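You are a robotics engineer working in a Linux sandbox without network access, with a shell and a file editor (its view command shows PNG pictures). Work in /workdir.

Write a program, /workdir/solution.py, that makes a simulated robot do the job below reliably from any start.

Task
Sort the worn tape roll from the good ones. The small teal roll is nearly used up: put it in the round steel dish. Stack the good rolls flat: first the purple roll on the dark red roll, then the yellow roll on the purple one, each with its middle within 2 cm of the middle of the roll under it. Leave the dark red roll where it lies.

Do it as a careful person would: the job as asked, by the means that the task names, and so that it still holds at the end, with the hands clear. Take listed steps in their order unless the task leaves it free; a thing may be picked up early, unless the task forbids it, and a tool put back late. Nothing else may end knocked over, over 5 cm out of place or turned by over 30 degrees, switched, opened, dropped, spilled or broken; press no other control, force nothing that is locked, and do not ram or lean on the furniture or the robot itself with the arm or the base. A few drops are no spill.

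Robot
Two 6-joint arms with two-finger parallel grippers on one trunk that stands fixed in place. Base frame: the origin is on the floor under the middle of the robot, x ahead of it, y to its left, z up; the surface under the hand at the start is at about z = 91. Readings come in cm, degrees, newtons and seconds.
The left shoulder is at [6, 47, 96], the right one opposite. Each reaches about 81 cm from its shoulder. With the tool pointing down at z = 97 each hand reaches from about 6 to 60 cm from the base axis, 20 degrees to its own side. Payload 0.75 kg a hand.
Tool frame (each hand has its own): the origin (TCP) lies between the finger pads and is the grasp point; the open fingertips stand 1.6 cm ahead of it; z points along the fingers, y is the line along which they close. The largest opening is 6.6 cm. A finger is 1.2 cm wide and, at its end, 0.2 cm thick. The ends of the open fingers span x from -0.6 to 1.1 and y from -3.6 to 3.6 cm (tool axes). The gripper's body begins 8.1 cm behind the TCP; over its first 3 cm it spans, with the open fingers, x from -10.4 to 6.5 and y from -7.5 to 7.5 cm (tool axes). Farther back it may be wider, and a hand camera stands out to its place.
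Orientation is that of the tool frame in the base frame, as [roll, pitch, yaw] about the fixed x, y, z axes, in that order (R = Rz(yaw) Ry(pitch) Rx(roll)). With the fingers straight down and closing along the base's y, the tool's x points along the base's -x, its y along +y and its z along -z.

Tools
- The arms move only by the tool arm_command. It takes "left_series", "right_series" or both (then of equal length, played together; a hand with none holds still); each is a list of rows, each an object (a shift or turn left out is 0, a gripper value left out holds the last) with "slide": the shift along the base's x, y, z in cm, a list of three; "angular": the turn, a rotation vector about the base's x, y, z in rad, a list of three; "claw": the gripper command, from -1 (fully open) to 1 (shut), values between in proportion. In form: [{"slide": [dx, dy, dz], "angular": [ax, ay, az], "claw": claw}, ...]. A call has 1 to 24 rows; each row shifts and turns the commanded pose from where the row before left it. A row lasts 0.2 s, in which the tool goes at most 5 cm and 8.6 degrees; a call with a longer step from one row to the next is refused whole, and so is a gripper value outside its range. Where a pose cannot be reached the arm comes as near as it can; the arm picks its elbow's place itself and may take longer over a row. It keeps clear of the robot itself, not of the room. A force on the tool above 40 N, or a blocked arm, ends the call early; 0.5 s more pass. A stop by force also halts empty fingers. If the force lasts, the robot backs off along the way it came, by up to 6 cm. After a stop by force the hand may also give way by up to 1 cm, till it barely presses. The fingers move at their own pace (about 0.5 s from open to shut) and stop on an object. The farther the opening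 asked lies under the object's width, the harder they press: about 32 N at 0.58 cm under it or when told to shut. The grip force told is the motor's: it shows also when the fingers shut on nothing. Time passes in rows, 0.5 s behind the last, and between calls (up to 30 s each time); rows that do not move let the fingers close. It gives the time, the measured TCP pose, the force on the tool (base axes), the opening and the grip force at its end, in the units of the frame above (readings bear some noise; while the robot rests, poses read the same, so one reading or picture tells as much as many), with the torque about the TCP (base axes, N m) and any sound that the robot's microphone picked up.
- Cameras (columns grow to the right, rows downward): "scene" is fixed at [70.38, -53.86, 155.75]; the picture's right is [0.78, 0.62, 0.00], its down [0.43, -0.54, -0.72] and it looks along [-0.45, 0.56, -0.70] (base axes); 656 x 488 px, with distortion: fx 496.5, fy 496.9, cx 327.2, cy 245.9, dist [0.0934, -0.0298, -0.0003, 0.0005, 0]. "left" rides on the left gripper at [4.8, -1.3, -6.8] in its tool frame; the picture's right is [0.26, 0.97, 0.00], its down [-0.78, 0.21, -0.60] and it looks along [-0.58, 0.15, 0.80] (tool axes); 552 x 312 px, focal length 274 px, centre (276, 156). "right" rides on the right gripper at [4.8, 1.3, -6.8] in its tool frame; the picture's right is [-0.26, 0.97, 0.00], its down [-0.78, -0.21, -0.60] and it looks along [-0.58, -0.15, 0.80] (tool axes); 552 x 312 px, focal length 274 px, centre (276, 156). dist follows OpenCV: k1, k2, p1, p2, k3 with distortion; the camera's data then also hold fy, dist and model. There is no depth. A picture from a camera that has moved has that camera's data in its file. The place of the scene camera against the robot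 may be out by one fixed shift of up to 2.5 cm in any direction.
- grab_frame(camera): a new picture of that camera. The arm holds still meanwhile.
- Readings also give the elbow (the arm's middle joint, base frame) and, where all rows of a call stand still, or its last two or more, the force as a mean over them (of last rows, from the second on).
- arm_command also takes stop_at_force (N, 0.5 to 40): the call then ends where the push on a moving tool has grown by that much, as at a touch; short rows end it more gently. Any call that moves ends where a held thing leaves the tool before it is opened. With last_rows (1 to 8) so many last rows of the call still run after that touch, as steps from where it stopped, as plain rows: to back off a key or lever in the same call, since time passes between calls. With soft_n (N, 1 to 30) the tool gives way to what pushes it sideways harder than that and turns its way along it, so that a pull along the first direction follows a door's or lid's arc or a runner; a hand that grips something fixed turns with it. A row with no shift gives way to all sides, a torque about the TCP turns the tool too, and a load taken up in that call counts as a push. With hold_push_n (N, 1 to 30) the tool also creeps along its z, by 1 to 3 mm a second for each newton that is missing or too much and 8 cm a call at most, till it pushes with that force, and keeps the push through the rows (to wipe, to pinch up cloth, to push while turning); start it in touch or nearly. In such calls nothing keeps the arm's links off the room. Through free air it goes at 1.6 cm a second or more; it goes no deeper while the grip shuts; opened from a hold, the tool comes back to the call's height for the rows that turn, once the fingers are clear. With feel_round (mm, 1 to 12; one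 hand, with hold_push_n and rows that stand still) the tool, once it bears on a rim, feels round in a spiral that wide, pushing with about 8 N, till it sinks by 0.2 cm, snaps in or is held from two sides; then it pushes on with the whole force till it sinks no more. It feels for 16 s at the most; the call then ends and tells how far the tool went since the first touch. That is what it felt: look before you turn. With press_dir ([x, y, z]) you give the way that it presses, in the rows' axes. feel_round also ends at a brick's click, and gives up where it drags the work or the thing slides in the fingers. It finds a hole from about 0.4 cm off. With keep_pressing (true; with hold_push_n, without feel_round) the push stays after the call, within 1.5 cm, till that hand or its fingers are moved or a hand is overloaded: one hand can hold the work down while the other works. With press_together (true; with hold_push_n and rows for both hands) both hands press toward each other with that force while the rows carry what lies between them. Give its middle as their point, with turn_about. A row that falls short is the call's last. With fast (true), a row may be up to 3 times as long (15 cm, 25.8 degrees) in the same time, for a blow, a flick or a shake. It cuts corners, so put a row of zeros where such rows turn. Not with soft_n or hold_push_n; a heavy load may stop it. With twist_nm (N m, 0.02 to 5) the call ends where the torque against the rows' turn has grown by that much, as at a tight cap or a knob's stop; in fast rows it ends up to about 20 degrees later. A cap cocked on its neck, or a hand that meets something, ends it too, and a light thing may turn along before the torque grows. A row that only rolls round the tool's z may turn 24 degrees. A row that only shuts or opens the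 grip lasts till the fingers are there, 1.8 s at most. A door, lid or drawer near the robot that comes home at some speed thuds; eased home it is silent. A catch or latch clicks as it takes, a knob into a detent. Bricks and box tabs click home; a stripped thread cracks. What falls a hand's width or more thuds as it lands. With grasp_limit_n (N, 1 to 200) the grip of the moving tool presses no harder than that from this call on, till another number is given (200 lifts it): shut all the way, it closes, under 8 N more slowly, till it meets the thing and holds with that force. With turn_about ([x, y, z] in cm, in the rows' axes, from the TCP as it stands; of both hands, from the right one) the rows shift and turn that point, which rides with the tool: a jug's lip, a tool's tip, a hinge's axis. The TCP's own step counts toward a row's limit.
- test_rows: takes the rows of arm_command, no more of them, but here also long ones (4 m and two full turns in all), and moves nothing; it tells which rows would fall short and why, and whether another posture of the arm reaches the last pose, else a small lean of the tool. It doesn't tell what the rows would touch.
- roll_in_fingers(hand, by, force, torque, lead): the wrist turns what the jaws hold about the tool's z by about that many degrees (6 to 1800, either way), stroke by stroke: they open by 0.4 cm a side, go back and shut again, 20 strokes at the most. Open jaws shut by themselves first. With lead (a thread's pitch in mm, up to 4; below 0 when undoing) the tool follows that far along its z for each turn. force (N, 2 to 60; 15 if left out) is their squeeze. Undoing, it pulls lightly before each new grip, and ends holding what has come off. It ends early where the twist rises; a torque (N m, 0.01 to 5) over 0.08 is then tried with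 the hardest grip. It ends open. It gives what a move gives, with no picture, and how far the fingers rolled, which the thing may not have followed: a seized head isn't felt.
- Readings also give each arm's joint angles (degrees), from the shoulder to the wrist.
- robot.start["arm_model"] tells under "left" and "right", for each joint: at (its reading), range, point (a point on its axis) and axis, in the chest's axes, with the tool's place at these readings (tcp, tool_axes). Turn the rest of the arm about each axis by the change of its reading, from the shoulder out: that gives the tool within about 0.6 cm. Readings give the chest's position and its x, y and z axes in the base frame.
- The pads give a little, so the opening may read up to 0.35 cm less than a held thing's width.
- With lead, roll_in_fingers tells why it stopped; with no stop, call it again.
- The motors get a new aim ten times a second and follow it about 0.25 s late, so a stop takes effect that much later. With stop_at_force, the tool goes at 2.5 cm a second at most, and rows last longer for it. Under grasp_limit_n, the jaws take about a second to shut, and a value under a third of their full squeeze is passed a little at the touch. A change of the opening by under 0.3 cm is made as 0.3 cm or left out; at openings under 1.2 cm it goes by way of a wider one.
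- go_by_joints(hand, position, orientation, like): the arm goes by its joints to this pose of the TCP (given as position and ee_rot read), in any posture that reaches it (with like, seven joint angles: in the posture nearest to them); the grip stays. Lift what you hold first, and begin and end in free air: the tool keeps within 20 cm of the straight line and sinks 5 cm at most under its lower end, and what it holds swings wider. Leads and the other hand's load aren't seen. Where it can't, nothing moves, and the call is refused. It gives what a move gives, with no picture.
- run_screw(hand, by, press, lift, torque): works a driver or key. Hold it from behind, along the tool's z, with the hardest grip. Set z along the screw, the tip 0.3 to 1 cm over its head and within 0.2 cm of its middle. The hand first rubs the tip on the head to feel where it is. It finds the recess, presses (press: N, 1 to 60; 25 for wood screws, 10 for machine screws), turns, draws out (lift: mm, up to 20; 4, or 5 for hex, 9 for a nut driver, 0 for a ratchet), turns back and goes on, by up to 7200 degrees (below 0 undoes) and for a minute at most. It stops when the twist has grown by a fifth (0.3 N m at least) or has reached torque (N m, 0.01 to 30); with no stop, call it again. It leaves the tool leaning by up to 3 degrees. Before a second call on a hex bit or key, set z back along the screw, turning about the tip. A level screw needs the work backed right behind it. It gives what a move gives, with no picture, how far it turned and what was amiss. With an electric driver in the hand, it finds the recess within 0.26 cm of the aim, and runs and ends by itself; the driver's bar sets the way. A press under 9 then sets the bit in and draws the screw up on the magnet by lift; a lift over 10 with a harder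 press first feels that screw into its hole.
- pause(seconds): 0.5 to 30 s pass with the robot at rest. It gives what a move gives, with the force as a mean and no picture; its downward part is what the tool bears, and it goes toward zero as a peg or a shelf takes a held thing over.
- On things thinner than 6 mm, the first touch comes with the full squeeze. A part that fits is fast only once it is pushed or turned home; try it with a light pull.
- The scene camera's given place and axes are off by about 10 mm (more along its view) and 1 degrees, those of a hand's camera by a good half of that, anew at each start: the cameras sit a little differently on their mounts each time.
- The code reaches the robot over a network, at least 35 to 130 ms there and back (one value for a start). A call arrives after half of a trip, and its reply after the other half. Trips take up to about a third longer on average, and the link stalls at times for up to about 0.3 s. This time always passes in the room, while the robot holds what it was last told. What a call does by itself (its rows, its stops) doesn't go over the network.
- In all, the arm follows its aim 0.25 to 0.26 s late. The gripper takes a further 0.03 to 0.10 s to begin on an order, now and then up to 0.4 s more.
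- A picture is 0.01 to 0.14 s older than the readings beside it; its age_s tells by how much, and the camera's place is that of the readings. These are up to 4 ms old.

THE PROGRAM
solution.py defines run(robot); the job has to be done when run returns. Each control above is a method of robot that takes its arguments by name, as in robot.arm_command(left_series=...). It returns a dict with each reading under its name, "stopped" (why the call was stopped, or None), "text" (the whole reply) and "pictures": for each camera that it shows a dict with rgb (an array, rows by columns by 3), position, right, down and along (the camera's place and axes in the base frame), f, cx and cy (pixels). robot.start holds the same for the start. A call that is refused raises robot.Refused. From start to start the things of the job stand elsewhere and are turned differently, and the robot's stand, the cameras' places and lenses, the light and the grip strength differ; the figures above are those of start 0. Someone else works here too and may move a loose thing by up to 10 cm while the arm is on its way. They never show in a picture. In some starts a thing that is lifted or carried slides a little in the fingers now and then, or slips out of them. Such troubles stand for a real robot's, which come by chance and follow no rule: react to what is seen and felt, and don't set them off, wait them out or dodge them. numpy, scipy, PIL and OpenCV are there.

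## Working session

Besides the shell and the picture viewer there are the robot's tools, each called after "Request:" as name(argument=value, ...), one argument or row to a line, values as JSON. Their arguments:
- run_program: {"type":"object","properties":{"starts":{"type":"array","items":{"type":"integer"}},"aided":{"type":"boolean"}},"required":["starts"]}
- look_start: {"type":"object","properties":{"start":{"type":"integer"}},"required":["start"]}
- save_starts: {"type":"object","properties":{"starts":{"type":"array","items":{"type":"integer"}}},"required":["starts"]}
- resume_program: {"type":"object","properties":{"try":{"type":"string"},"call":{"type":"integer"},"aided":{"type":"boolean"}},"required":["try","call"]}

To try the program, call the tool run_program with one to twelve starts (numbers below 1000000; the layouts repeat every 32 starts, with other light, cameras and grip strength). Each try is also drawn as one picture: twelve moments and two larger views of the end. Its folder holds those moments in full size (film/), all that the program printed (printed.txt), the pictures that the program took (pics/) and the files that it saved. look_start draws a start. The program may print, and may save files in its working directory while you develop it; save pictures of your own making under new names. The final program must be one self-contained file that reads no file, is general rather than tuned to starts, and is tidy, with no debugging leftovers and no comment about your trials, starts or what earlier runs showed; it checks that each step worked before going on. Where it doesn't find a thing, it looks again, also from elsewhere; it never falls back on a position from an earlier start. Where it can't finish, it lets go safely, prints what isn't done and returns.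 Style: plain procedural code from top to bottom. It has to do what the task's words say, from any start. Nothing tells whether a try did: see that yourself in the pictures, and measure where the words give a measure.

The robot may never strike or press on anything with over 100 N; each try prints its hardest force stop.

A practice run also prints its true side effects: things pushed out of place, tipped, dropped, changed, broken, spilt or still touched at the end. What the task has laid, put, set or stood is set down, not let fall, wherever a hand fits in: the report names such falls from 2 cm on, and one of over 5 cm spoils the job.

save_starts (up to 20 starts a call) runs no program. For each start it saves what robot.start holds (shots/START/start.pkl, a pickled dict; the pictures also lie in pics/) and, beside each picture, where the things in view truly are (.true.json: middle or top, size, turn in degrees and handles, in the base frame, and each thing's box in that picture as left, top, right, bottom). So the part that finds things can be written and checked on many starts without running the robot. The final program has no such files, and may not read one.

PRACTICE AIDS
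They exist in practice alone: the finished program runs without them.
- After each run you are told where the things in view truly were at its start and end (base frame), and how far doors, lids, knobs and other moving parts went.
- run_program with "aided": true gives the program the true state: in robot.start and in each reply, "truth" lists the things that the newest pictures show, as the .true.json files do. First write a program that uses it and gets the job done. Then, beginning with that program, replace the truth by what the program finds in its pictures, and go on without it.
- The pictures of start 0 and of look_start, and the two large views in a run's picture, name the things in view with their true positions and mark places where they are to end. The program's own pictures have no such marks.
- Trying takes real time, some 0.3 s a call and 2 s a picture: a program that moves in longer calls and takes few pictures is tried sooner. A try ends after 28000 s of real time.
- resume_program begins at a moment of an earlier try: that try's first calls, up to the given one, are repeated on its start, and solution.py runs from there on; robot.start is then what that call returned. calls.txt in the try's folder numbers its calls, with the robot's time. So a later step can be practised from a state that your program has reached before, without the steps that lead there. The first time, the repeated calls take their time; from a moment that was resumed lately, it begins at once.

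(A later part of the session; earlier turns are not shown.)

Request:
run_program(
  starts=[222,223,224,225,226,227,228,229,230,231],
)

```text
start 222: the program ran to its end; ended at 180 s after 154 calls; force stops 0; side effects: none; picture: runs/021_start222/film.png
truly, at the start (base frame, cm): tape roll middle [35.6, 0.0, 92.2], turned -42.0 degrees; steel parts dish middle [45.0, 16.8, 93.1], turned -173.0 degrees; tape roll middle [35.8, -16.5, 92.2], turned -174.0 degrees; tape roll middle [50.0, -8.0, 92.2], turned -90.0 degrees; tape roll middle [47.5, -29.7, 92.2], turned 161.0 degrees; 19 mm wrench middle [41.7, -34.5, 91.4], turned -46.0 degrees; 13 mm wrench middle [37.7, -38.9, 91.4], turned -68.0 degrees; drill bit case lid middle [69.5, -3.5, 103.2], turned to -0.0 degrees (shut 0.0, open 105.0); second drawer middle [51.1, -3.9, 75.7], slid to 0.0 (shut 0.0, open 42.0); tool box lid middle [67.7, -38.5, 101.1], turned to -0.0 degrees (shut 0.0, open 105.0)
truly, at the end (base frame, cm): tape roll middle [45.2, 17.1, 93.6], turned -24.0 degrees; steel parts dish middle [45.0, 16.8, 93.1], turned -173.0 degrees; tape roll middle [50.0, -8.3, 94.6], turned -173.0 degrees; tape roll middle [50.0, -8.0, 92.2], turned -90.0 degrees; tape roll middle [50.1, -8.3, 97.0], turned -177.0 degrees; 13 mm wrench middle [37.7, -38.9, 91.4], turned -68.0 degrees; 19 mm wrench middle [41.7, -34.5, 91.4], turned -46.0 degrees; lamp button middle [45.3, -63.5, 99.9], slid to -0.0 (shut 0.0, open 0.2); work lamp middle [44.3, -60.8, 96.4], turned -66.0 degrees; tool box lid middle [67.7, -38.5, 101.1], turned to -0.0 degrees (shut 0.0, open 105.0); sanding block middle [70.5, -37.0, 103.5], turned -66.0 degrees; tool box middle [67.8, -38.5,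 95.6], turned -68.0 degrees
truly, parts that move: drill bit case lid turns from 0 (shut) to 105 (open) degrees: -0 at the start, -0 to -0 on the way, -0 at the end; second drawer slides from 0 (shut) to 420 (open) mm: 0 at the start, 0 to 0 on the way, 0 at the end; tool box lid turns from 0 (shut) to 105 (open) degrees: -0 at the start, -0 to -0 on the way, -0 at the end; lamp button slides from 0 (shut) to 2 (open) mm: -0 at the start, -0 to -0 on the way, -0 at the end; first drawer slides from 0 (shut) to 420 (open) mm: 0 at the start, 0 to 0 on the way, 0 at the end

start 223: the program ran to its end; ended at 178 s after 143 calls; force stops 0; side effects: none; picture: runs/021_start223/film.png
truly, at the start (base frame, cm): tape roll middle [37.9, 1.5, 92.2], turned 89.0 degrees; steel parts dish middle [45.5, 22.7, 93.1], turned -172.0 degrees; tape roll middle [34.6, -9.8, 92.2], turned 171.0 degrees; tape roll middle [50.0, -8.0, 92.2], turned -90.0 degrees; tape roll middle [42.9, -24.2, 92.2], turned -16.0 degrees; 19 mm wrench middle [41.7, -34.6, 91.4], turned -46.0 degrees; 13 mm wrench middle [37.7, -38.9, 91.4], turned -68.0 degrees; second drawer middle [51.1, -3.9, 75.7], slid to 0.0 (shut 0.0, open 42.0); drill bit case lid middle [69.5, -3.5, 103.2], turned to -0.0 degrees (shut 0.0, open 105.0); tool box lid middle [67.7, -38.6, 101.1], turned to -0.0 degrees (shut 0.0, open 105.0); drill bit case middle [69.5, -3.5, 96.9], turned -88.0 degrees; basket middle [69.5, -3.5, 96.2], turned -88.0 degrees; sanding block middle [70.5, -37.0, 103.5], turned -66.0 degrees; tool box middle [67.8, -38.5, 95.6], turned -68.0 degrees
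truly, at the end (base frame, cm): tape roll middle [45.9, 23.2, 93.6], turned 114.0 degrees; steel parts dish middle [45.5, 22.7, 93.1], turned -172.0 degrees; tape roll middle [49.9, -8.1, 94.6], turned 159.0 degrees; tape roll middle [50.0, -8.0, 92.2], turned -90.0 degrees; tape roll middle [50.0, -8.0, 97.0], turned 2.0 degrees; 13 mm wrench middle [37.7, -38.9, 91.4], turned -68.0 degrees; 19 mm wrench middle [41.7, -34.6, 91.4], turned -46.0 degrees; lamp button middle [45.3, -63.5, 99.9], slid to -0.0 (shut 0.0, open 0.2); work lamp middle [44.3, -60.8, 96.4], turned -66.0 degrees; tool box lid middle [67.7, -38.6, 101.1], turned to -0.0 degrees (shut 0.0, open 105.0); sanding block middle [70.5, -37.0, 103.5], turned -66.0 degrees; tool box middle [67.8, -38.5, 95.6], turned -68.0 degrees
truly, parts that move: second drawer slides from 0 (shut) to 420 (open) mm: 0 at the start, 0 to 0 on the way, 0 at the end; drill bit case lid turns from 0 (shut) to 105 (open) degrees: -0 at the start, -0 to -0 on the way, -0 at the end; tool box lid turns from 0 (shut) to 105 (open) degrees: -0 at the start, -0 to -0 on the way, -0 at the end; lamp button slides from 0 (shut) to 2 (open) mm: -0 at the start, -0 to -0 on the way, -0 at the end; first drawer slides from 0 (shut) to 420 (open) mm: 0 at the start, 0 to 0 on the way, 0 at the end

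start 224: the program ran to its end; ended at 164 s after 144 calls; force stops 0; side effects: none; picture: runs/021_start224/film.png
truly, at the start (base frame, cm): tape roll middle [29.2, -2.2, 92.2], turned -90.0 degrees; steel parts dish middle [39.7, 16.9, 93.1], turned -47.0 degrees; tape roll middle [38.3, -19.2, 92.2], turned -11.0 degrees; tape roll middle [44.9, -5.4, 92.2], turned 6.0 degrees; tape roll middle [43.1, -31.4, 92.2], turned -104.0 degrees; 19 mm wrench middle [36.7, -34.5, 91.4], turned -46.0 degrees; 13 mm wrench middle [32.7, -38.9, 91.4], turned -68.0 degrees; drill bit case lid middle [64.5, -3.5, 103.2], turned to -0.0 degrees (shut 0.0, open 105.0); second drawer middle [46.1, -3.9, 75.7], slid to 0.0 (shut 0.0, open 42.0); drill bit case middle [64.5, -3.5, 96.9], turned -88.0 degrees; basket middle [64.5, -3.5, 96.2], turned -88.0 degrees; tool box lid middle [62.7, -38.5, 101.1], turned to -0.0 degrees (shut 0.0, open 105.0); sanding block middle [65.5, -37.0, 103.5], turned -66.0 degrees; tool box middle [62.8, -38.5, 95.6], turned -68.0 degrees
truly, at the end (base frame, cm): tape roll middle [40.1, 17.3, 93.6], turned -69.0 degrees; steel parts dish middle [39.7, 16.9, 93.1], turned -47.0 degrees; tape roll middle [44.6, -5.4, 94.6], turned 0.0 degrees; tape roll middle [44.9, -5.4, 92.2], turned 6.0 degrees; tape roll middle [44.4, -5.3, 97.0], turned -76.0 degrees; 13 mm wrench middle [32.7, -38.9, 91.4], turned -68.0 degrees; 19 mm wrench middle [36.7, -34.5, 91.4], turned -46.0 degrees; work lamp middle [39.3, -60.8, 96.4], turned -66.0 degrees; tool box lid middle [62.7, -38.5, 101.1], turned to -0.0 degrees (shut 0.0, open 105.0); sanding block middle [65.5, -37.0, 103.5], turned -66.0 degrees
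truly, parts that move: drill bit case lid turns from 0 (shut) to 105 (open) degrees: -0 at the start, -0 to -0 on the way, -0 at the end; second drawer slides from 0 (shut) to 420 (open) mm: 0 at the start, 0 to 0 on the way, 0 at the end; tool box lid turns from 0 (shut) to 105 (open) degrees: -0 at the start, -0 to -0 on the way, -0 at the end; first drawer slides from 0 (shut) to 420 (open) mm: 0 at the start, 0 to 0 on the way, 0 at the end

start 225: the program ran to its end; ended at 172 s after 138 calls; force stops 0; side effects: none; picture: runs/021_start225/film.png
truly, at the start (base frame, cm): tape roll middle [30.1, -0.9, 92.2], turned 125.0 degrees; steel parts dish middle [38.8, 15.1, 93.1], turned 8.0 degrees; tape roll middle [30.3, -14.2, 92.2], turned 60.0 degrees; tape roll middle [45.6, -3.5, 92.2], turned 173.0 degrees; tape roll middle [46.0, -22.0, 92.2], turned -90.0 degrees; 19 mm wrench middle [36.7, -34.6, 91.4], turned -46.0 degrees; 13 mm wrench middle [32.7, -38.9, 91.4], turned -68.0 degrees; drill bit case lid middle [64.5, -3.5, 103.2], turned to -0.0 degrees (shut 0.0, open 105.0); tool box lid middle [62.7, -38.6, 101.1], turned to -0.0 degrees (shut 0.0, open 105.0); second drawer middle [46.1, -3.9, 75.7], slid to 0.0 (shut 0.0, open 42.0); drill bit case middle [64.5, -3.5, 96.9], turned -88.0 degrees; basket middle [64.5, -3.5, 96.2], turned -88.0 degrees; tool box middle [62.8, -38.5, 95.6], turned -68.0 degrees
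truly, at the end (base frame, cm): tape roll middle [38.8, 15.3, 93.6], turned 138.0 degrees; steel parts dish middle [38.8, 15.1, 93.1], turned 8.0 degrees; tape roll middle [45.5, -3.6, 94.6], turned 59.0 degrees; tape roll middle [45.6, -3.5, 92.2], turned 173.0 degrees; tape roll middle [45.5, -3.5, 97.0], turned -70.0 degrees; 13 mm wrench middle [32.7, -38.9, 91.4], turned -68.0 degrees; 19 mm wrench middle [36.7, -34.6, 91.4], turned -46.0 degrees; work lamp middle [39.3, -60.8, 96.4], turned -66.0 degrees; tool box lid middle [62.7, -38.6, 101.1], turned to -0.0 degrees (shut 0.0, open 105.0); tool box middle [62.8, -38.5, 95.6], turned -68.0 degrees
truly, parts that move: drill bit case lid turns from 0 (shut) to 105 (open) degrees: -0 at the start, -0 to -0 on the way, -0 at the end; tool box lid turns from 0 (shut) to 105 (open) degrees: -0 at the start, -0 to -0 on the way, -0 at the end; second drawer slides from 0 (shut) to 420 (open) mm: 0 at the start, 0 to 0 on the way, 0 at the end; first drawer slides from 0 (shut) to 420 (open) mm: 0 at the start, 0 to 0 on the way, 0 at the end

start 226: the program ran to its end; ended at 167 s after 145 calls; force stops 0; side effects: none; picture: runs/021_start226/film.png
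truly, at the start (base frame, cm): tape roll middle [29.7, 0.7, 92.2], turned 25.0 degrees; steel parts dish middle [43.6, 26.4, 93.1], turned -12.0 degrees; tape roll middle [33.4, -15.3, 92.2], turned -105.0 degrees; tape roll middle [45.0, -8.0, 92.2], turned -90.0 degrees; tape roll middle [45.0, -24.6, 92.2], turned -175.0 degrees; 19 mm wrench middle [36.7, -34.5, 91.4], turned -46.0 degrees; 13 mm wrench middle [32.7, -38.9, 91.4], turned -68.0 degrees; drill bit case lid middle [64.5, -3.5, 103.2], turned to -0.0 degrees (shut 0.0, open 105.0); tool box lid middle [62.7, -38.5, 101.1], turned to -0.0 degrees (shut 0.0, open 105.0); second drawer middle [46.1, -3.9, 75.7], slid to 0.0 (shut 0.0, open 42.0); drill bit case middle [64.5, -3.5, 96.9], turned -88.0 degrees; sanding block middle [65.5, -37.0, 103.5], turned -66.0 degrees; basket middle [64.5, -3.5, 96.2], turned -88.0 degrees; tool box middle [62.8, -38.5, 95.6], turned -68.0 degrees
truly, at the end (base frame, cm): tape roll middle [44.2, 27.1, 93.6], turned 53.0 degrees; steel parts dish middle [43.6, 26.4, 93.1], turned -12.0 degrees; tape roll middle [44.9, -8.3, 94.6], turned -109.0 degrees; tape roll middle [45.0, -8.0, 92.2], turned -90.0 degrees; tape roll middle [44.9, -8.3, 97.0], turned -160.0 degrees; 13 mm wrench middle [32.7, -38.9, 91.4], turned -68.0 degrees; 19 mm wrench middle [36.7, -34.5, 91.4], turned -46.0 degrees; lamp button middle [40.3, -63.5, 99.9], slid to -0.0 (shut 0.0, open 0.2); work lamp middle [39.3, -60.8, 96.4], turned -66.0 degrees; tool box lid middle [62.7, -38.5, 101.1], turned to -0.0 degrees (shut 0.0, open 105.0); sanding block middle [65.5, -37.0, 103.5], turned -66.0 degrees; tool box middle [62.8, -38.5, 95.6], turned -68.0 degrees; 22 mm wrench middle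 [43.6, -75.2, 92.9], turned -16.0 degrees; 19 mm wrench middle [42.5, -75.8, 92.4], turned 10.0 degrees
truly, parts that move: drill bit case lid turns from 0 (shut) to 105 (open) degrees: -0 at the start, -0 to -0 on the way, -0 at the end; tool box lid turns from 0 (shut) to 105 (open) degrees: -0 at the start, -0 to -0 on the way, -0 at the end; second drawer slides from 0 (shut) to 420 (open) mm: 0 at the start, 0 to 0 on the way, 0 at the end; lamp button slides from 0 (shut) to 2 (open) mm: -0 at the start, -0 to -0 on the way, -0 at the end; first drawer slides from 0 (shut) to 420 (open) mm: 0 at the start, 0 to 0 on the way, 0 at the end

start 227: the program ran to its end; ended at 189 s after 163 calls; force stops 0; side effects: none; picture: runs/021_start227/film.png
truly, at the start (base frame, cm): tape roll middle [29.8, 5.6, 92.2], turned -19.0 degrees; steel parts dish middle [38.9, 22.7, 93.1], turned -81.0 degrees; tape roll middle [32.9, -11.1, 92.2], turned -147.0 degrees; tape roll middle [46.0, -8.3, 92.2], turned -88.0 degrees; tape roll middle [46.0, -22.0, 92.2], turned -90.0 degrees; 19 mm wrench middle [36.7, -34.6, 91.4], turned -46.0 degrees; 13 mm wrench middle [32.7, -38.9, 91.4], turned -68.0 degrees; drill bit case lid middle [64.5, -3.5, 103.2], turned to -0.0 degrees (shut 0.0, open 105.0); second drawer middle [46.1, -3.9, 75.7], slid to 0.0 (shut 0.0, open 42.0); tool box lid middle [62.7, -38.6, 101.1], turned to -0.0 degrees (shut 0.0, open 105.0); drill bit case middle [64.5, -3.5, 96.9], turned -88.0 degrees; basket middle [64.5, -3.5, 96.2], turned -88.0 degrees; tool box middle [62.8, -38.5, 95.6], turned -68.0 degrees
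truly, at the end (base frame, cm): tape roll middle [39.3, 23.1, 93.6], turned 2.0 degrees; steel parts dish middle [38.9, 22.7, 93.1], turned -81.0 degrees; tape roll middle [45.9, -8.4, 94.6], turned -151.0 degrees; tape roll middle [46.0, -8.3, 92.2], turned -88.0 degrees; tape roll middle [45.7, -8.4, 97.0], turned -73.0 degrees; 13 mm wrench middle [32.7, -38.9, 91.4], turned -68.0 degrees; 19 mm wrench middle [36.7, -34.6, 91.4], turned -46.0 degrees; work lamp middle [39.3, -60.8, 96.4], turned -66.0 degrees; tool box lid middle [62.7, -38.6, 101.1], turned to -0.0 degrees (shut 0.0, open 105.0); tool box middle [62.8, -38.5, 95.6], turned -68.0 degrees; 22 mm wrench middle [43.6, -75.3, 92.9], turned -16.0 degrees
truly, parts that move: drill bit case lid turns from 0 (shut) to 105 (open) degrees: -0 at the start, -0 to -0 on the way, -0 at the end; second drawer slides from 0 (shut) to 420 (open) mm: 0 at the start, 0 to 0 on the way, 0 at the end; tool box lid turns from 0 (shut) to 105 (open) degrees: -0 at the start, -0 to -0 on the way, -0 at the end; first drawer slides from 0 (shut) to 420 (open) mm: 0 at the start, 0 to 0 on the way, 0 at the end
The purple roll slipped out of the fingers.

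start 228: the program ran to its end; ended at 255 s after 215 calls; force stops 0; side effects: none; picture: runs/021_start228/film.png
truly, at the start (base frame, cm): tape roll middle [52.7, 6.4, 92.2], turned -133.0 degrees; steel parts dish middle [50.0, 22.9, 93.1], turned -81.0 degrees; tape roll middle [42.5, -11.6, 92.2], turned 58.0 degrees; tape roll middle [55.0, -8.0, 92.2], turned -90.0 degrees; tape roll middle [54.3, -23.0, 92.2], turned -89.0 degrees; 19 mm wrench middle [46.7, -34.6, 91.4], turned -46.0 degrees; 13 mm wrench middle [42.7, -38.9, 91.4], turned -68.0 degrees
truly, at the end (base frame, cm): tape roll middle [50.3, 23.7, 93.6], turned -138.0 degrees; steel parts dish middle [50.0, 22.9, 93.1], turned -81.0 degrees; tape roll middle [55.0, -8.2, 94.6], turned 51.0 degrees; tape roll middle [55.0, -8.0, 92.2], turned -90.0 degrees; tape roll middle [55.1, -8.1, 97.0], turned -69.0 degrees; 13 mm wrench middle [42.7, -38.9, 91.4], turned -68.0 degrees; 19 mm wrench middle [46.7, -34.6, 91.4], turned -46.0 degrees; work lamp middle [49.3, -60.8, 96.4], turned -66.0 degrees; tool box lid middle [72.7, -38.6, 101.1], turned to -0.0 degrees (shut 0.0, open 105.0); sanding block middle [75.5, -37.0, 103.5], turned -66.0 degrees; tool box middle [72.8, -38.5, 95.6], turned -68.0 degrees; first drawer middle [56.1, 43.4, 75.7], slid to 0.0 (shut 0.0, open 42.0)
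truly, parts that move: tool box lid turns from 0 (shut) to 105 (open) degrees: -0 at the start, -0 to -0 on the way, -0 at the end; first drawer slides from 0 (shut) to 420 (open) mm: 0 at the start, 0 to 0 on the way, 0 at the end; drill bit case lid turns from 0 (shut) to 105 (open) degrees: -0 at the start, -0 to -0 on the way, -0 at the end; second drawer slides from 0 (shut) to 420 (open) mm: 0 at the start, 0 to 0 on the way, 0 at the end
The teal roll slipped out of the fingers.

start 229: the program ran to its end; ended at 230 s after 195 calls; force stops 1, the hardest at 40 N; side effects: none; picture: runs/021_start229/film.png
truly, at the start (base frame, cm): tape roll middle [35.7, 12.2, 92.2], turned -111.0 degrees; steel parts dish middle [45.9, 27.8, 93.1], turned 169.0 degrees; tape roll middle [38.9, -13.6, 92.2], turned -5.0 degrees; tape roll middle [46.6, 9.6, 92.2], turned 6.0 degrees; tape roll middle [51.0, -17.0, 92.2], turned -90.0 degrees; 19 mm wrench middle [41.7, -29.6, 91.4], turned -46.0 degrees; 13 mm wrench middle [37.7, -33.9, 91.4], turned -68.0 degrees; second drawer middle [51.1, 1.1, 75.7], slid to 0.0 (shut 0.0, open 42.0); drill bit case lid middle [69.5, 1.5, 103.2], turned to -0.0 degrees (shut 0.0, open 105.0); drill bit case middle [69.5, 1.5, 96.9], turned -88.0 degrees; basket middle [69.5, 1.5, 96.2], turned -88.0 degrees
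truly, at the end (base frame, cm): tape roll middle [46.0, 28.7, 93.6], turned -84.0 degrees; steel parts dish middle [45.9, 27.8, 93.1], turned 169.0 degrees; tape roll middle [46.5, 9.8, 94.6], turned 11.0 degrees; tape roll middle [46.6, 9.6, 92.2], turned 6.0 degrees; tape roll middle [46.3, 10.0, 97.0], turned -51.0 degrees; 13 mm wrench middle [37.7, -33.9, 91.4], turned -68.0 degrees; 19 mm wrench middle [41.7, -29.6, 91.4], turned -46.0 degrees; lamp button middle [45.3, -58.5, 99.9], slid to -0.0 (shut 0.0, open 0.2); work lamp middle [44.3, -55.8, 96.4], turned -66.0 degrees; tool box lid middle [67.7, -33.6, 101.1], turned to -0.0 degrees (shut 0.0, open 105.0); sanding block middle [70.5, -32.0, 103.5], turned -66.0 degrees; tool box middle [67.8, -33.5, 95.6], turned -68.0 degrees; 22 mm wrench middle [48.6, -70.3, 92.9], turned -16.0 degrees; 19 mm wrench middle [47.5, -70.8, 92.4], turned 10.0 degrees; first drawer middle [51.1, 48.4, 75.7], slid to 0.0 (shut 0.0, open 42.0); 19 mm wrench middle [46.9, -75.4, 94.9], turned 4.0 degrees
truly, parts that move: second drawer slides from 0 (shut) to 420 (open) mm: 0 at the start, 0 to 0 on the way, 0 at the end; drill bit case lid turns from 0 (shut) to 105 (open) degrees: -0 at the start, -0 to -0 on the way, -0 at the end; lamp button slides from 0 (shut) to 2 (open) mm: -0 at the start, -0 to -0 on the way, -0 at the end; tool box lid turns from 0 (shut) to 105 (open) degrees: -0 at the start, -0 to -0 on the way, -0 at the end; first drawer slides from 0 (shut) to 420 (open) mm: 0 at the start, 0 to 0 on the way, 0 at the end

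start 230: the program ran to its end; ended at 170 s after 144 calls; force stops 0; side effects: none; picture: runs/021_start230/film.png
truly, at the start (base frame, cm): tape roll middle [31.5, -0.8, 92.2], turned -91.0 degrees; steel parts dish middle [36.7, 15.6, 93.1], turned -152.0 degrees; tape roll middle [32.2, -12.6, 92.2], turned 159.0 degrees; tape roll middle [45.0, -8.0, 92.2], turned -90.0 degrees; tape roll middle [43.7, -29.0, 92.2], turned 7.0 degrees; 19 mm wrench middle [36.7, -34.5, 91.4], turned -46.0 degrees; 13 mm wrench middle [32.7, -38.9, 91.4], turned -68.0 degrees; tool box lid middle [62.7, -38.5, 101.1], turned to -0.0 degrees (shut 0.0, open 105.0); sanding block middle [65.5, -37.0, 103.5], turned -66.0 degrees; tool box middle [62.8, -38.5, 95.6], turned -68.0 degrees; drill bit case lid middle [64.5, -3.5, 103.2], turned to -0.0 degrees (shut 0.0, open 105.0); second drawer middle [46.1, -3.9, 75.7], slid to 0.0 (shut 0.0, open 42.0); drill bit case middle [64.5, -3.5, 96.9], turned -88.0 degrees; basket middle [64.5, -3.5, 96.2], turned -88.0 degrees; work lamp middle [39.3, -60.8, 96.4], turned -66.0 degrees; lamp button middle [40.3, -63.5, 99.9], slid to -0.0 (shut 0.0, open 0.2)
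truly, at the end (base frame, cm): tape roll middle [36.9, 16.6, 93.6], turned -75.0 degrees; steel parts dish middle [36.7, 15.6, 93.1], turned -152.0 degrees; tape roll middle [45.0, -8.2, 94.6], turned 152.0 degrees; tape roll middle [45.0, -8.0, 92.2], turned -90.0 degrees; tape roll middle [45.0, -8.1, 97.0], turned 27.0 degrees; 13 mm wrench middle [32.7, -38.9, 91.4], turned -68.0 degrees; 19 mm wrench middle [36.7, -34.5, 91.4], turned -46.0 degrees; lamp button middle [40.3, -63.5, 99.9], slid to -0.0 (shut 0.0, open 0.2); work lamp middle [39.3, -60.8, 96.4], turned -66.0 degrees; tool box lid middle [62.7, -38.5, 101.1], turned to -0.0 degrees (shut 0.0, open 105.0); sanding block middle [65.5, -37.0, 103.5], turned -66.0 degrees; tool box middle [62.8, -38.5, 95.6], turned -68.0 degrees; 22 mm wrench middle [43.6, -75.2, 92.9], turned -16.0 degrees; 19 mm wrench middle [42.5, -75.8, 92.4], turned 10.0 degrees
truly, parts that move: tool box lid turns from 0 (shut) to 105 (open) degrees: -0 at the start, -0 to -0 on the way, -0 at the end; drill bit case lid turns from 0 (shut) to 105 (open) degrees: -0 at the start, -0 to -0 on the way, -0 at the end; second drawer slides from 0 (shut) to 420 (open) mm: 0 at the start, 0 to 0 on the way, 0 at the end; lamp button slides from 0 (shut) to 2 (open) mm: -0 at the start, -0 to -0 on the way, -0 at the end; first drawer slides from 0 (shut) to 420 (open) mm: 0 at the start, 0 to 0 on the way, 0 at the end

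start 231: the program ran to its end; ended at 176 s after 155 calls; force stops 0; side effects: none; picture: runs/021_start231/film.png
truly, at the start (base frame, cm): tape roll middle [33.5, -3.0, 92.2], turned -26.0 degrees; steel parts dish middle [36.4, 18.5, 93.1], turned -67.0 degrees; tape roll middle [33.1, -15.5, 92.2], turned 148.0 degrees; tape roll middle [45.0, -13.0, 92.2], turned -90.0 degrees; tape roll middle [44.1, -31.2, 92.2], turned -90.0 degrees; 19 mm wrench middle [36.7, -39.5, 91.4], turned -46.0 degrees; 13 mm wrench middle [32.7, -43.9, 91.4], turned -68.0 degrees; tool box lid middle [62.7, -43.5, 101.1], turned to -0.0 degrees (shut 0.0, open 105.0); sanding block middle [65.5, -42.0, 103.5], turned -66.0 degrees; tool box middle [62.8, -43.5, 95.6], turned -68.0 degrees; drill bit case lid middle [64.5, -8.5, 103.2], turned to -0.0 degrees (shut 0.0, open 105.0); drill bit case middle [64.5, -8.5, 96.9], turned -88.0 degrees; basket middle [64.5, -8.5, 96.2], turned -88.0 degrees; work lamp middle [39.3, -65.8, 96.4], turned -66.0 degrees; lamp button middle [40.3, -68.5, 99.9], slid to -0.0 (shut 0.0, open 0.2)
truly, at the end (base frame, cm): tape roll middle [36.7, 19.1, 93.6], turned -7.0 degrees; steel parts dish middle [36.4, 18.5, 93.1], turned -66.0 degrees; tape roll middle [44.8, -13.2, 94.6], turned 143.0 degrees; tape roll middle [45.0, -13.0, 92.2], turned -90.0 degrees; tape roll middle [44.8, -13.3, 97.0], turned -74.0 degrees; 19 mm wrench middle [36.7, -39.5, 91.4], turned -46.0 degrees; 13 mm wrench middle [32.7, -43.9, 91.4], turned -68.0 degrees; tool box lid middle [62.7, -43.5, 101.1], turned to -0.0 degrees (shut 0.0, open 105.0); sanding block middle [65.5, -42.0, 103.5], turned -66.0 degrees; lamp button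 middle [40.3, -68.5, 99.9], slid to -0.0 (shut 0.0, open 0.2); work lamp middle [39.3, -65.8, 96.4], turned -66.0 degrees; tool box middle [62.8, -43.5, 95.6], turned -68.0 degrees; drill bit case lid middle [64.5, -8.5, 103.2], turned to -0.0 degrees (shut 0.0, open 105.0)
truly, parts that move: tool box lid turns from 0 (shut) to 105 (open) degrees: -0 at the start, -0 to -0 on the way, -0 at the end; drill bit case lid turns from 0 (shut) to 105 (open) degrees: -0 at the start, -0 to -0 on the way, -0 at the end; lamp button slides from 0 (shut) to 2 (open) mm: -0 at the start, -0 to -0 on the way, -0 at the end; first drawer slides from 0 (shut) to 420 (open) mm: 0 at the start, 0 to 0 on the way, 0 at the end; second drawer slides from 0 (shut) to 420 (open) mm: 0 at the start, 0 to 0 on the way, 0 at the end
```

View /workdir/runs/020_start220/film.png

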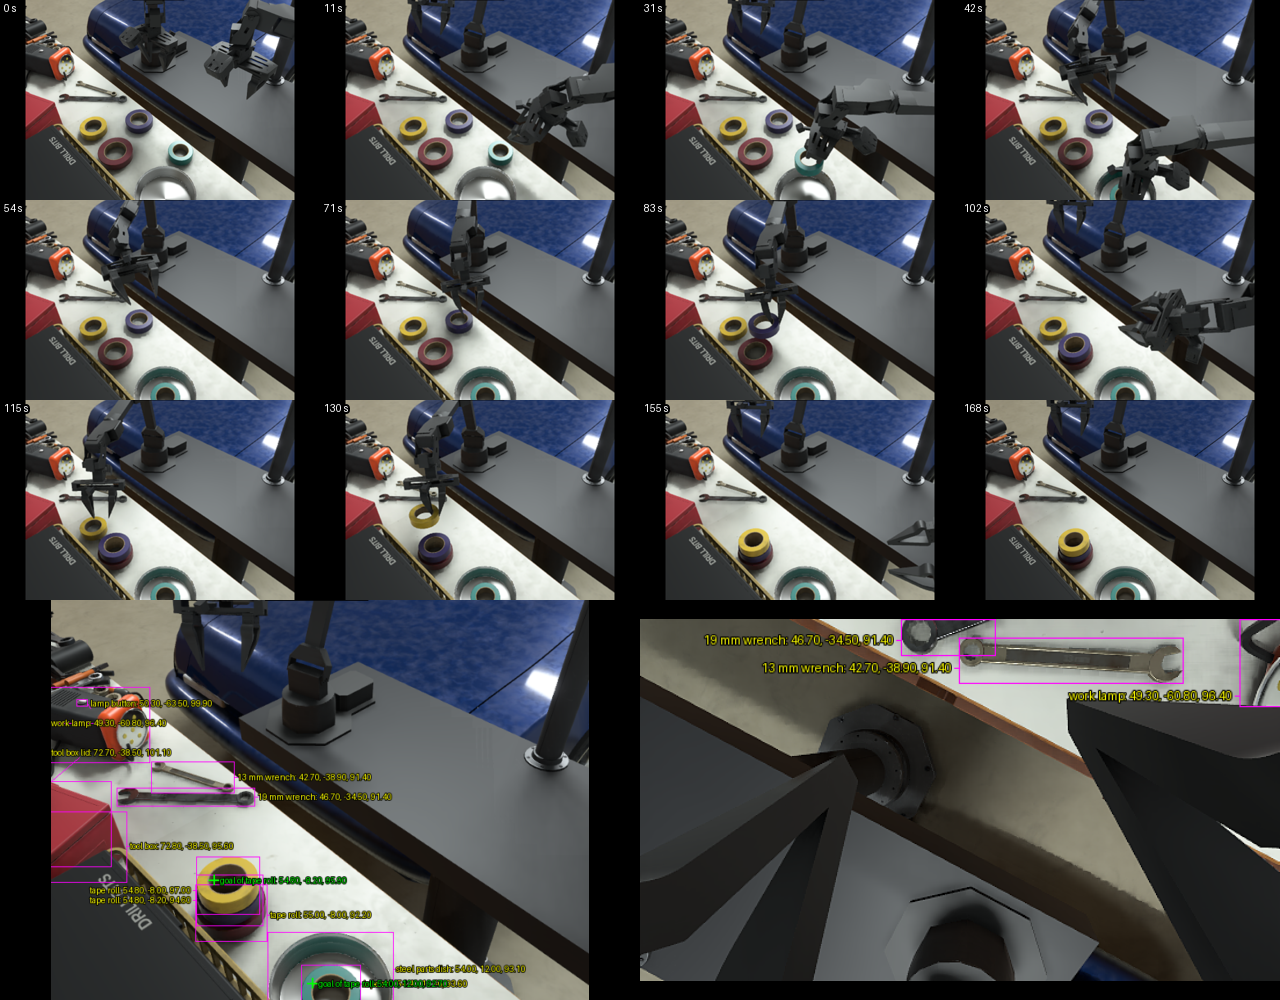

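```bash
cd /workdir/runs && for s in 227 228 229; do echo "== $s"; cat 021_start$s/printed.txt; done; ls 021_start229; grep -n -i -E "stop|force" 021_start229/calls.txt | head -20; wc -l 021_start229/calls.txt; head -5 021_start229/calls.txt; echo; for d in 019_* 020_* 021_*; do n=$(wc -c < $d/printed.txt); [ $n -gt 0 ] && echo "$d: $(cat $d/printed.txt | tr '\n' '|')"; done
```

```text
== 227
The purple roll slipped out of the fingers.
== 228
The teal roll slipped out of the fingers.
== 229
calls.txt
film
film.png
pics
printed.txt
solution.py
195 021_start229/calls.txt
1 6.1 s arm_command
2 7.7 s arm_command
3 7.8 s grab_frame
4 10.1 s arm_command
5 10.2 s grab_frame

021_start227: The purple roll slipped out of the fingers.|
021_start228: The teal roll slipped out of the fingers.|
```

View /workdir/runs/021_start229/film.png

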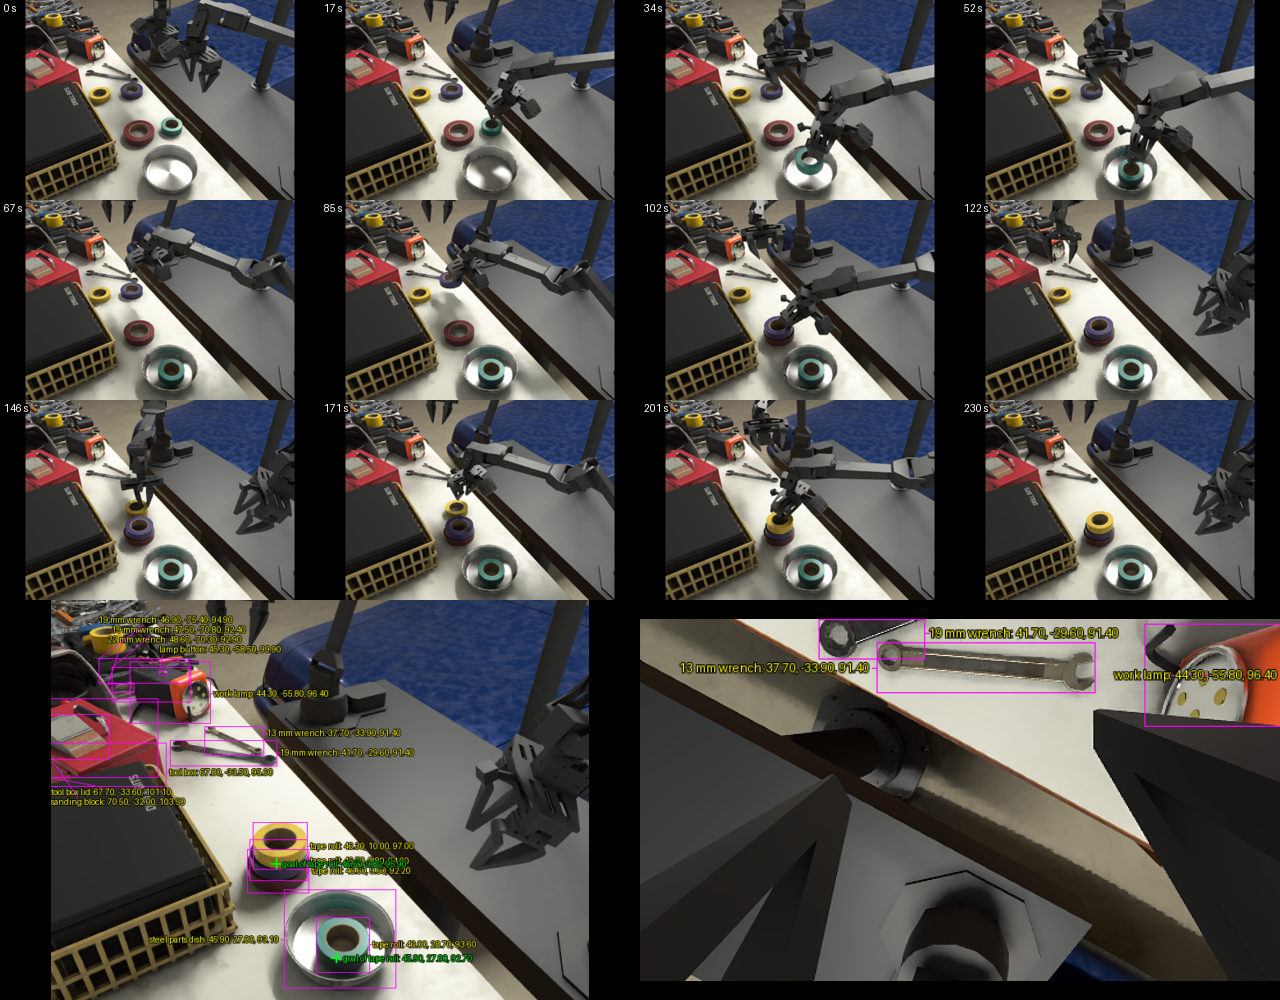

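View /workdir/runs/021_start228/film.png

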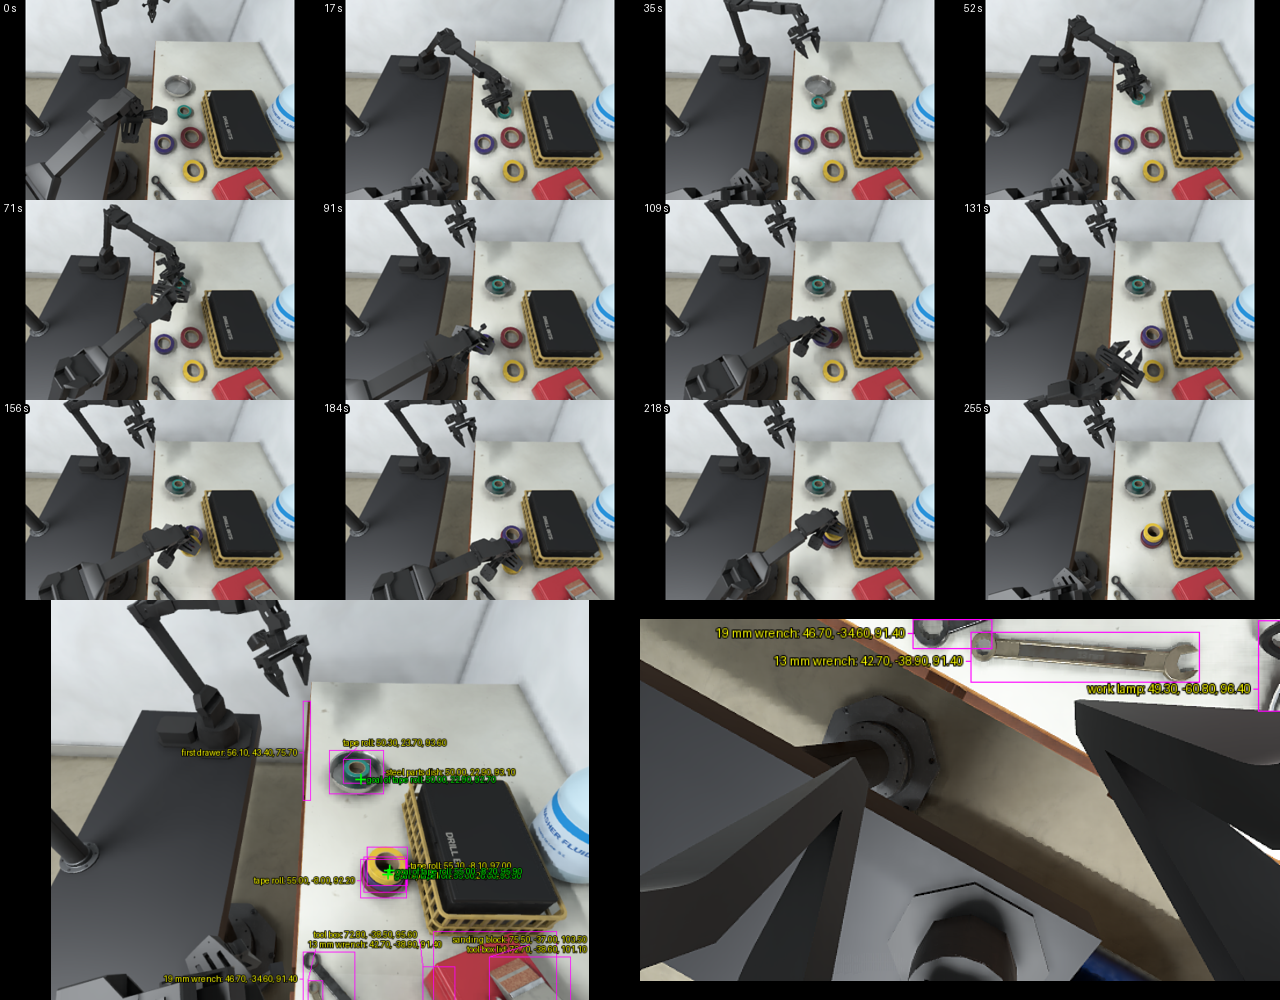

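```bash
cd /workdir && cp solution.py dev/solution_final_backup.py && cat dev/build.sh dev/final.sh && cat dev/wrap.py
```

```text
#!/bin/sh
cat /workdir/dev/core.py /workdir/dev/wrap.py > /workdir/solution.py
#!/bin/sh
grep -v '^ *trace(' /workdir/dev/core.py > /workdir/solution.py


# ======== development wrapper
import pickle as _pk, time as _tm, traceback as _tb
_LOG = []
_NAMES = {6.7: 'teal', 7.8: 'yellow', 8.3: 'purple', 9.2: 'red'}
_TRUTH = {}
_T = [0.0, None, 0]
_PARTS, _CHI, _DESC = [], [], []
def _named(things):
    out = {}
    for x in things or []:
        if x['name'] == 'tape roll':
            out[_NAMES[min(_NAMES, key=lambda d: abs(d - max(x['size'])))]] = x
        elif 'dish' in x['name']:
            out['dish'] = x
    return out
def _f(v):
    if isinstance(v, np.ndarray): return '[' + ' '.join(f'{a:.1f}' for a in v.ravel()) + ']'
    if isinstance(v, (float, np.floating)): return f'{v:.2f}'
    if isinstance(v, dict): return '{' + ' '.join(f'{k}={_f(a)}' for k, a in v.items()) + '}'
    return str(v)
_OUT = []
_VOTES = {}
def _say(*a):
    if _DESC:
        _OUT.append('      descend ' + ' '.join(_DESC)); _DESC.clear()
    _OUT.append(f"{_T[0]:.0f}s #{len(_LOG)} " + ' '.join(map(str, a)))
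def trace(kind, world, *args):
    if kind == 'votes':
        _VOTES[world.tobytes()] = f'{args[0]}/{args[1]}'
    elif kind == 'chi':
        _CHI.append(f'{args[0]:.0f}')
    elif kind == 'descend':
        _DESC.append(f"{args[1]:.1f}>{args[3]:.2f}f{_T[1][args[0] + '_wrist_force'][2]:.0f}")
    elif kind == 'fit':
        n, fit, ok = args
        if fit: _PARTS.append((n, fit, ok, ','.join(_CHI[:1] + _CHI[1:][-1:])))
        _CHI.clear()
    elif kind == 'look':
        parts = []
        for n, fit, ok, chi in _PARTS:
            p = fit['pose']; q = p if not ok else held_pose(world) if n == world['held'] else world['things'][n]
            s = f"{n}{'*' if n == world['held'] else ''}{'' if ok else '(no)'} {_VOTES.get(fit['pose'].tobytes())} x{chi}"
            s += f" ({q[0]:.1f},{q[1]:.1f},{q[2]:.1f}" + (f";{q[3]:.0f},{q[4]:.0f})" if q[3] or q[4] else f"|{p[2]-q[2]:.1f},{p[3]:.0f},{p[4]:.0f})")
            if n in _TRUTH:
                t = _TRUTH[n]; d = q[:3] - t['centre'] - np.array([0, 0, 2.1 if n == 'dish' else 1.2])
                s += f" d({d[0]:.1f},{d[1]:.1f},{d[2]:.1f})" + (f" T{t['tilt']}" if t['tilt'] else '')
            parts.append(s)
        _PARTS.clear()
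        _say(f"p{_T[2]} {args[0]} e{_f(world['error'][args[0]])}", '  '.join(parts))
    else:
        _say(kind, *[_f(a) for a in args], 'open', list(world['opening'].values()))
def _light(rep):
    rep = dict(rep)
    if rep.get('pictures'): rep['pictures'] = {c: {k: v for k, v in p.items() if k != 'rgb'} for c, p in rep['pictures'].items()}
    return rep
def _see(things):
    for n, t in _named(things).items():
        if n in _TRUTH and _HELD[0] != n and np.linalg.norm(np.subtract(t['centre'], _TRUTH[n]['centre'])) > 0.6:
            _say('TRUTH', n, 'moved', _TRUTH[n]['centre'], '->', t['centre'], 'tilt', t['tilt'])
        _TRUTH[n] = t
_HELD = [None]
_let_go, _pick = let_go, pick
def pick(world, name, grip):
    ok = _pick(world, name, grip)
    if ok: _HELD[0] = name
    _say('pick', name, ok, 'open', list(world['opening'].values()))
    return ok
def let_go(world):
    _HELD[0] = None
    _say('let go', world['held'], 'open', list(world['opening'].values()))
    _let_go(world)
class _Proxy:
    def __init__(self, robot):
        self.r = robot; self.start = robot.start; self.Refused = robot.Refused
        _see(self.start.get('truth'))
    def __getattr__(self, name):
        def call(**kw):
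            rep = getattr(self.r, name)(**kw)
            _LOG.append((name, kw, _light(rep))); _T[0] = rep.get('time', _T[0])
            if name == 'grab_frame': _T[2] += 1
            else: _T[1] = rep
            if rep.get('truth'): _see(rep['truth'])
            if rep.get('stopped'): _say('STOP', rep['stopped'])
            extra = [k for k in rep if any(w in k for w in ('sound', 'short', 'heard', 'hear'))]
            if extra: _say('NOTE', {k: rep[k] for k in extra})
            return rep
        return call
_FAKE = {'on': False, 'rng': None, 'plan': None}
def _fake(world, when, name):
    if _FAKE['on'] and (when, name) in _FAKE['plan'] and name in world['things']:
        _FAKE['plan'].remove((when, name)); r = _FAKE['rng']
        a, d = r.uniform(0, 6.28), r.choice([2.5, 4, 6, 8, 10])
        world['things'][name][:2] += d * np.array([np.cos(a), np.sin(a)])
        _say('FAKE', when, name, d, round(np.degrees(a)))
_set_on, _pick2 = set_on, pick
def set_on(world, base):
    _fake(world, 'set', base); return _set_on(world, base)
def pick(world, name, grip):
    _fake(world, 'pick', name); return _pick2(world, name, grip)
_DROP = {'on': False, 'left': ['teal', 'purple', 'yellow']}
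_carry = carry
def carry(world, goal):
    name = world['held']
    if _DROP['on'] and name in _DROP['left'] and goal[2] > 94:
        _DROP['left'].remove(name); r = _FAKE['rng']
        way = held_pose(world)[:2] - goal[:2]; way /= np.linalg.norm(way)
        d = r.uniform(7.0, 9.5) if name == 'teal' else r.uniform(4.5, 7.0)
        _carry(world, goal + np.r_[d * way, 0, 0, 0])
        _say('FAKE drop', name, round(d, 1))
        set_opening(world, world['holder'], wall_of(name) + 2.5)
        set_opening(world, world['holder'], 0)
    return _carry(world, goal)
_run = run
def run(robot):
    t = _tm.process_time()
    _FAKE['rng'] = np.random.default_rng(int(robot.start['pictures']['scene']['rgb'].sum()))
    _FAKE['plan'] = [('set', 'dish'), ('set', 'red'), ('set', 'purple'), ('pick', ('teal', 'purple', 'yellow')[_FAKE['rng'].integers(3)])]
    try:
        _run(_Proxy(robot))
    except Exception:
        _say(_tb.format_exc()); print(_tb.format_exc())
    _say('cpu', round(_tm.process_time() - t, 1))
    if not globals().get('_REPLAY'):
        open('trace.txt', 'w').write('\n'.join(_OUT) + '\n')
        _pk.dump((_light(robot.start), _LOG), open('log.pkl', 'wb'))
    print('picks', sum(' pick ' in l for l in _OUT), 'searches', sum(' search ' in l for l in _OUT), 'moved', sum('TRUTH' in l for l in _OUT), 'stops', sum('STOP' in l for l in _OUT), 'notes', sum('NOTE' in l for l in _OUT))
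```

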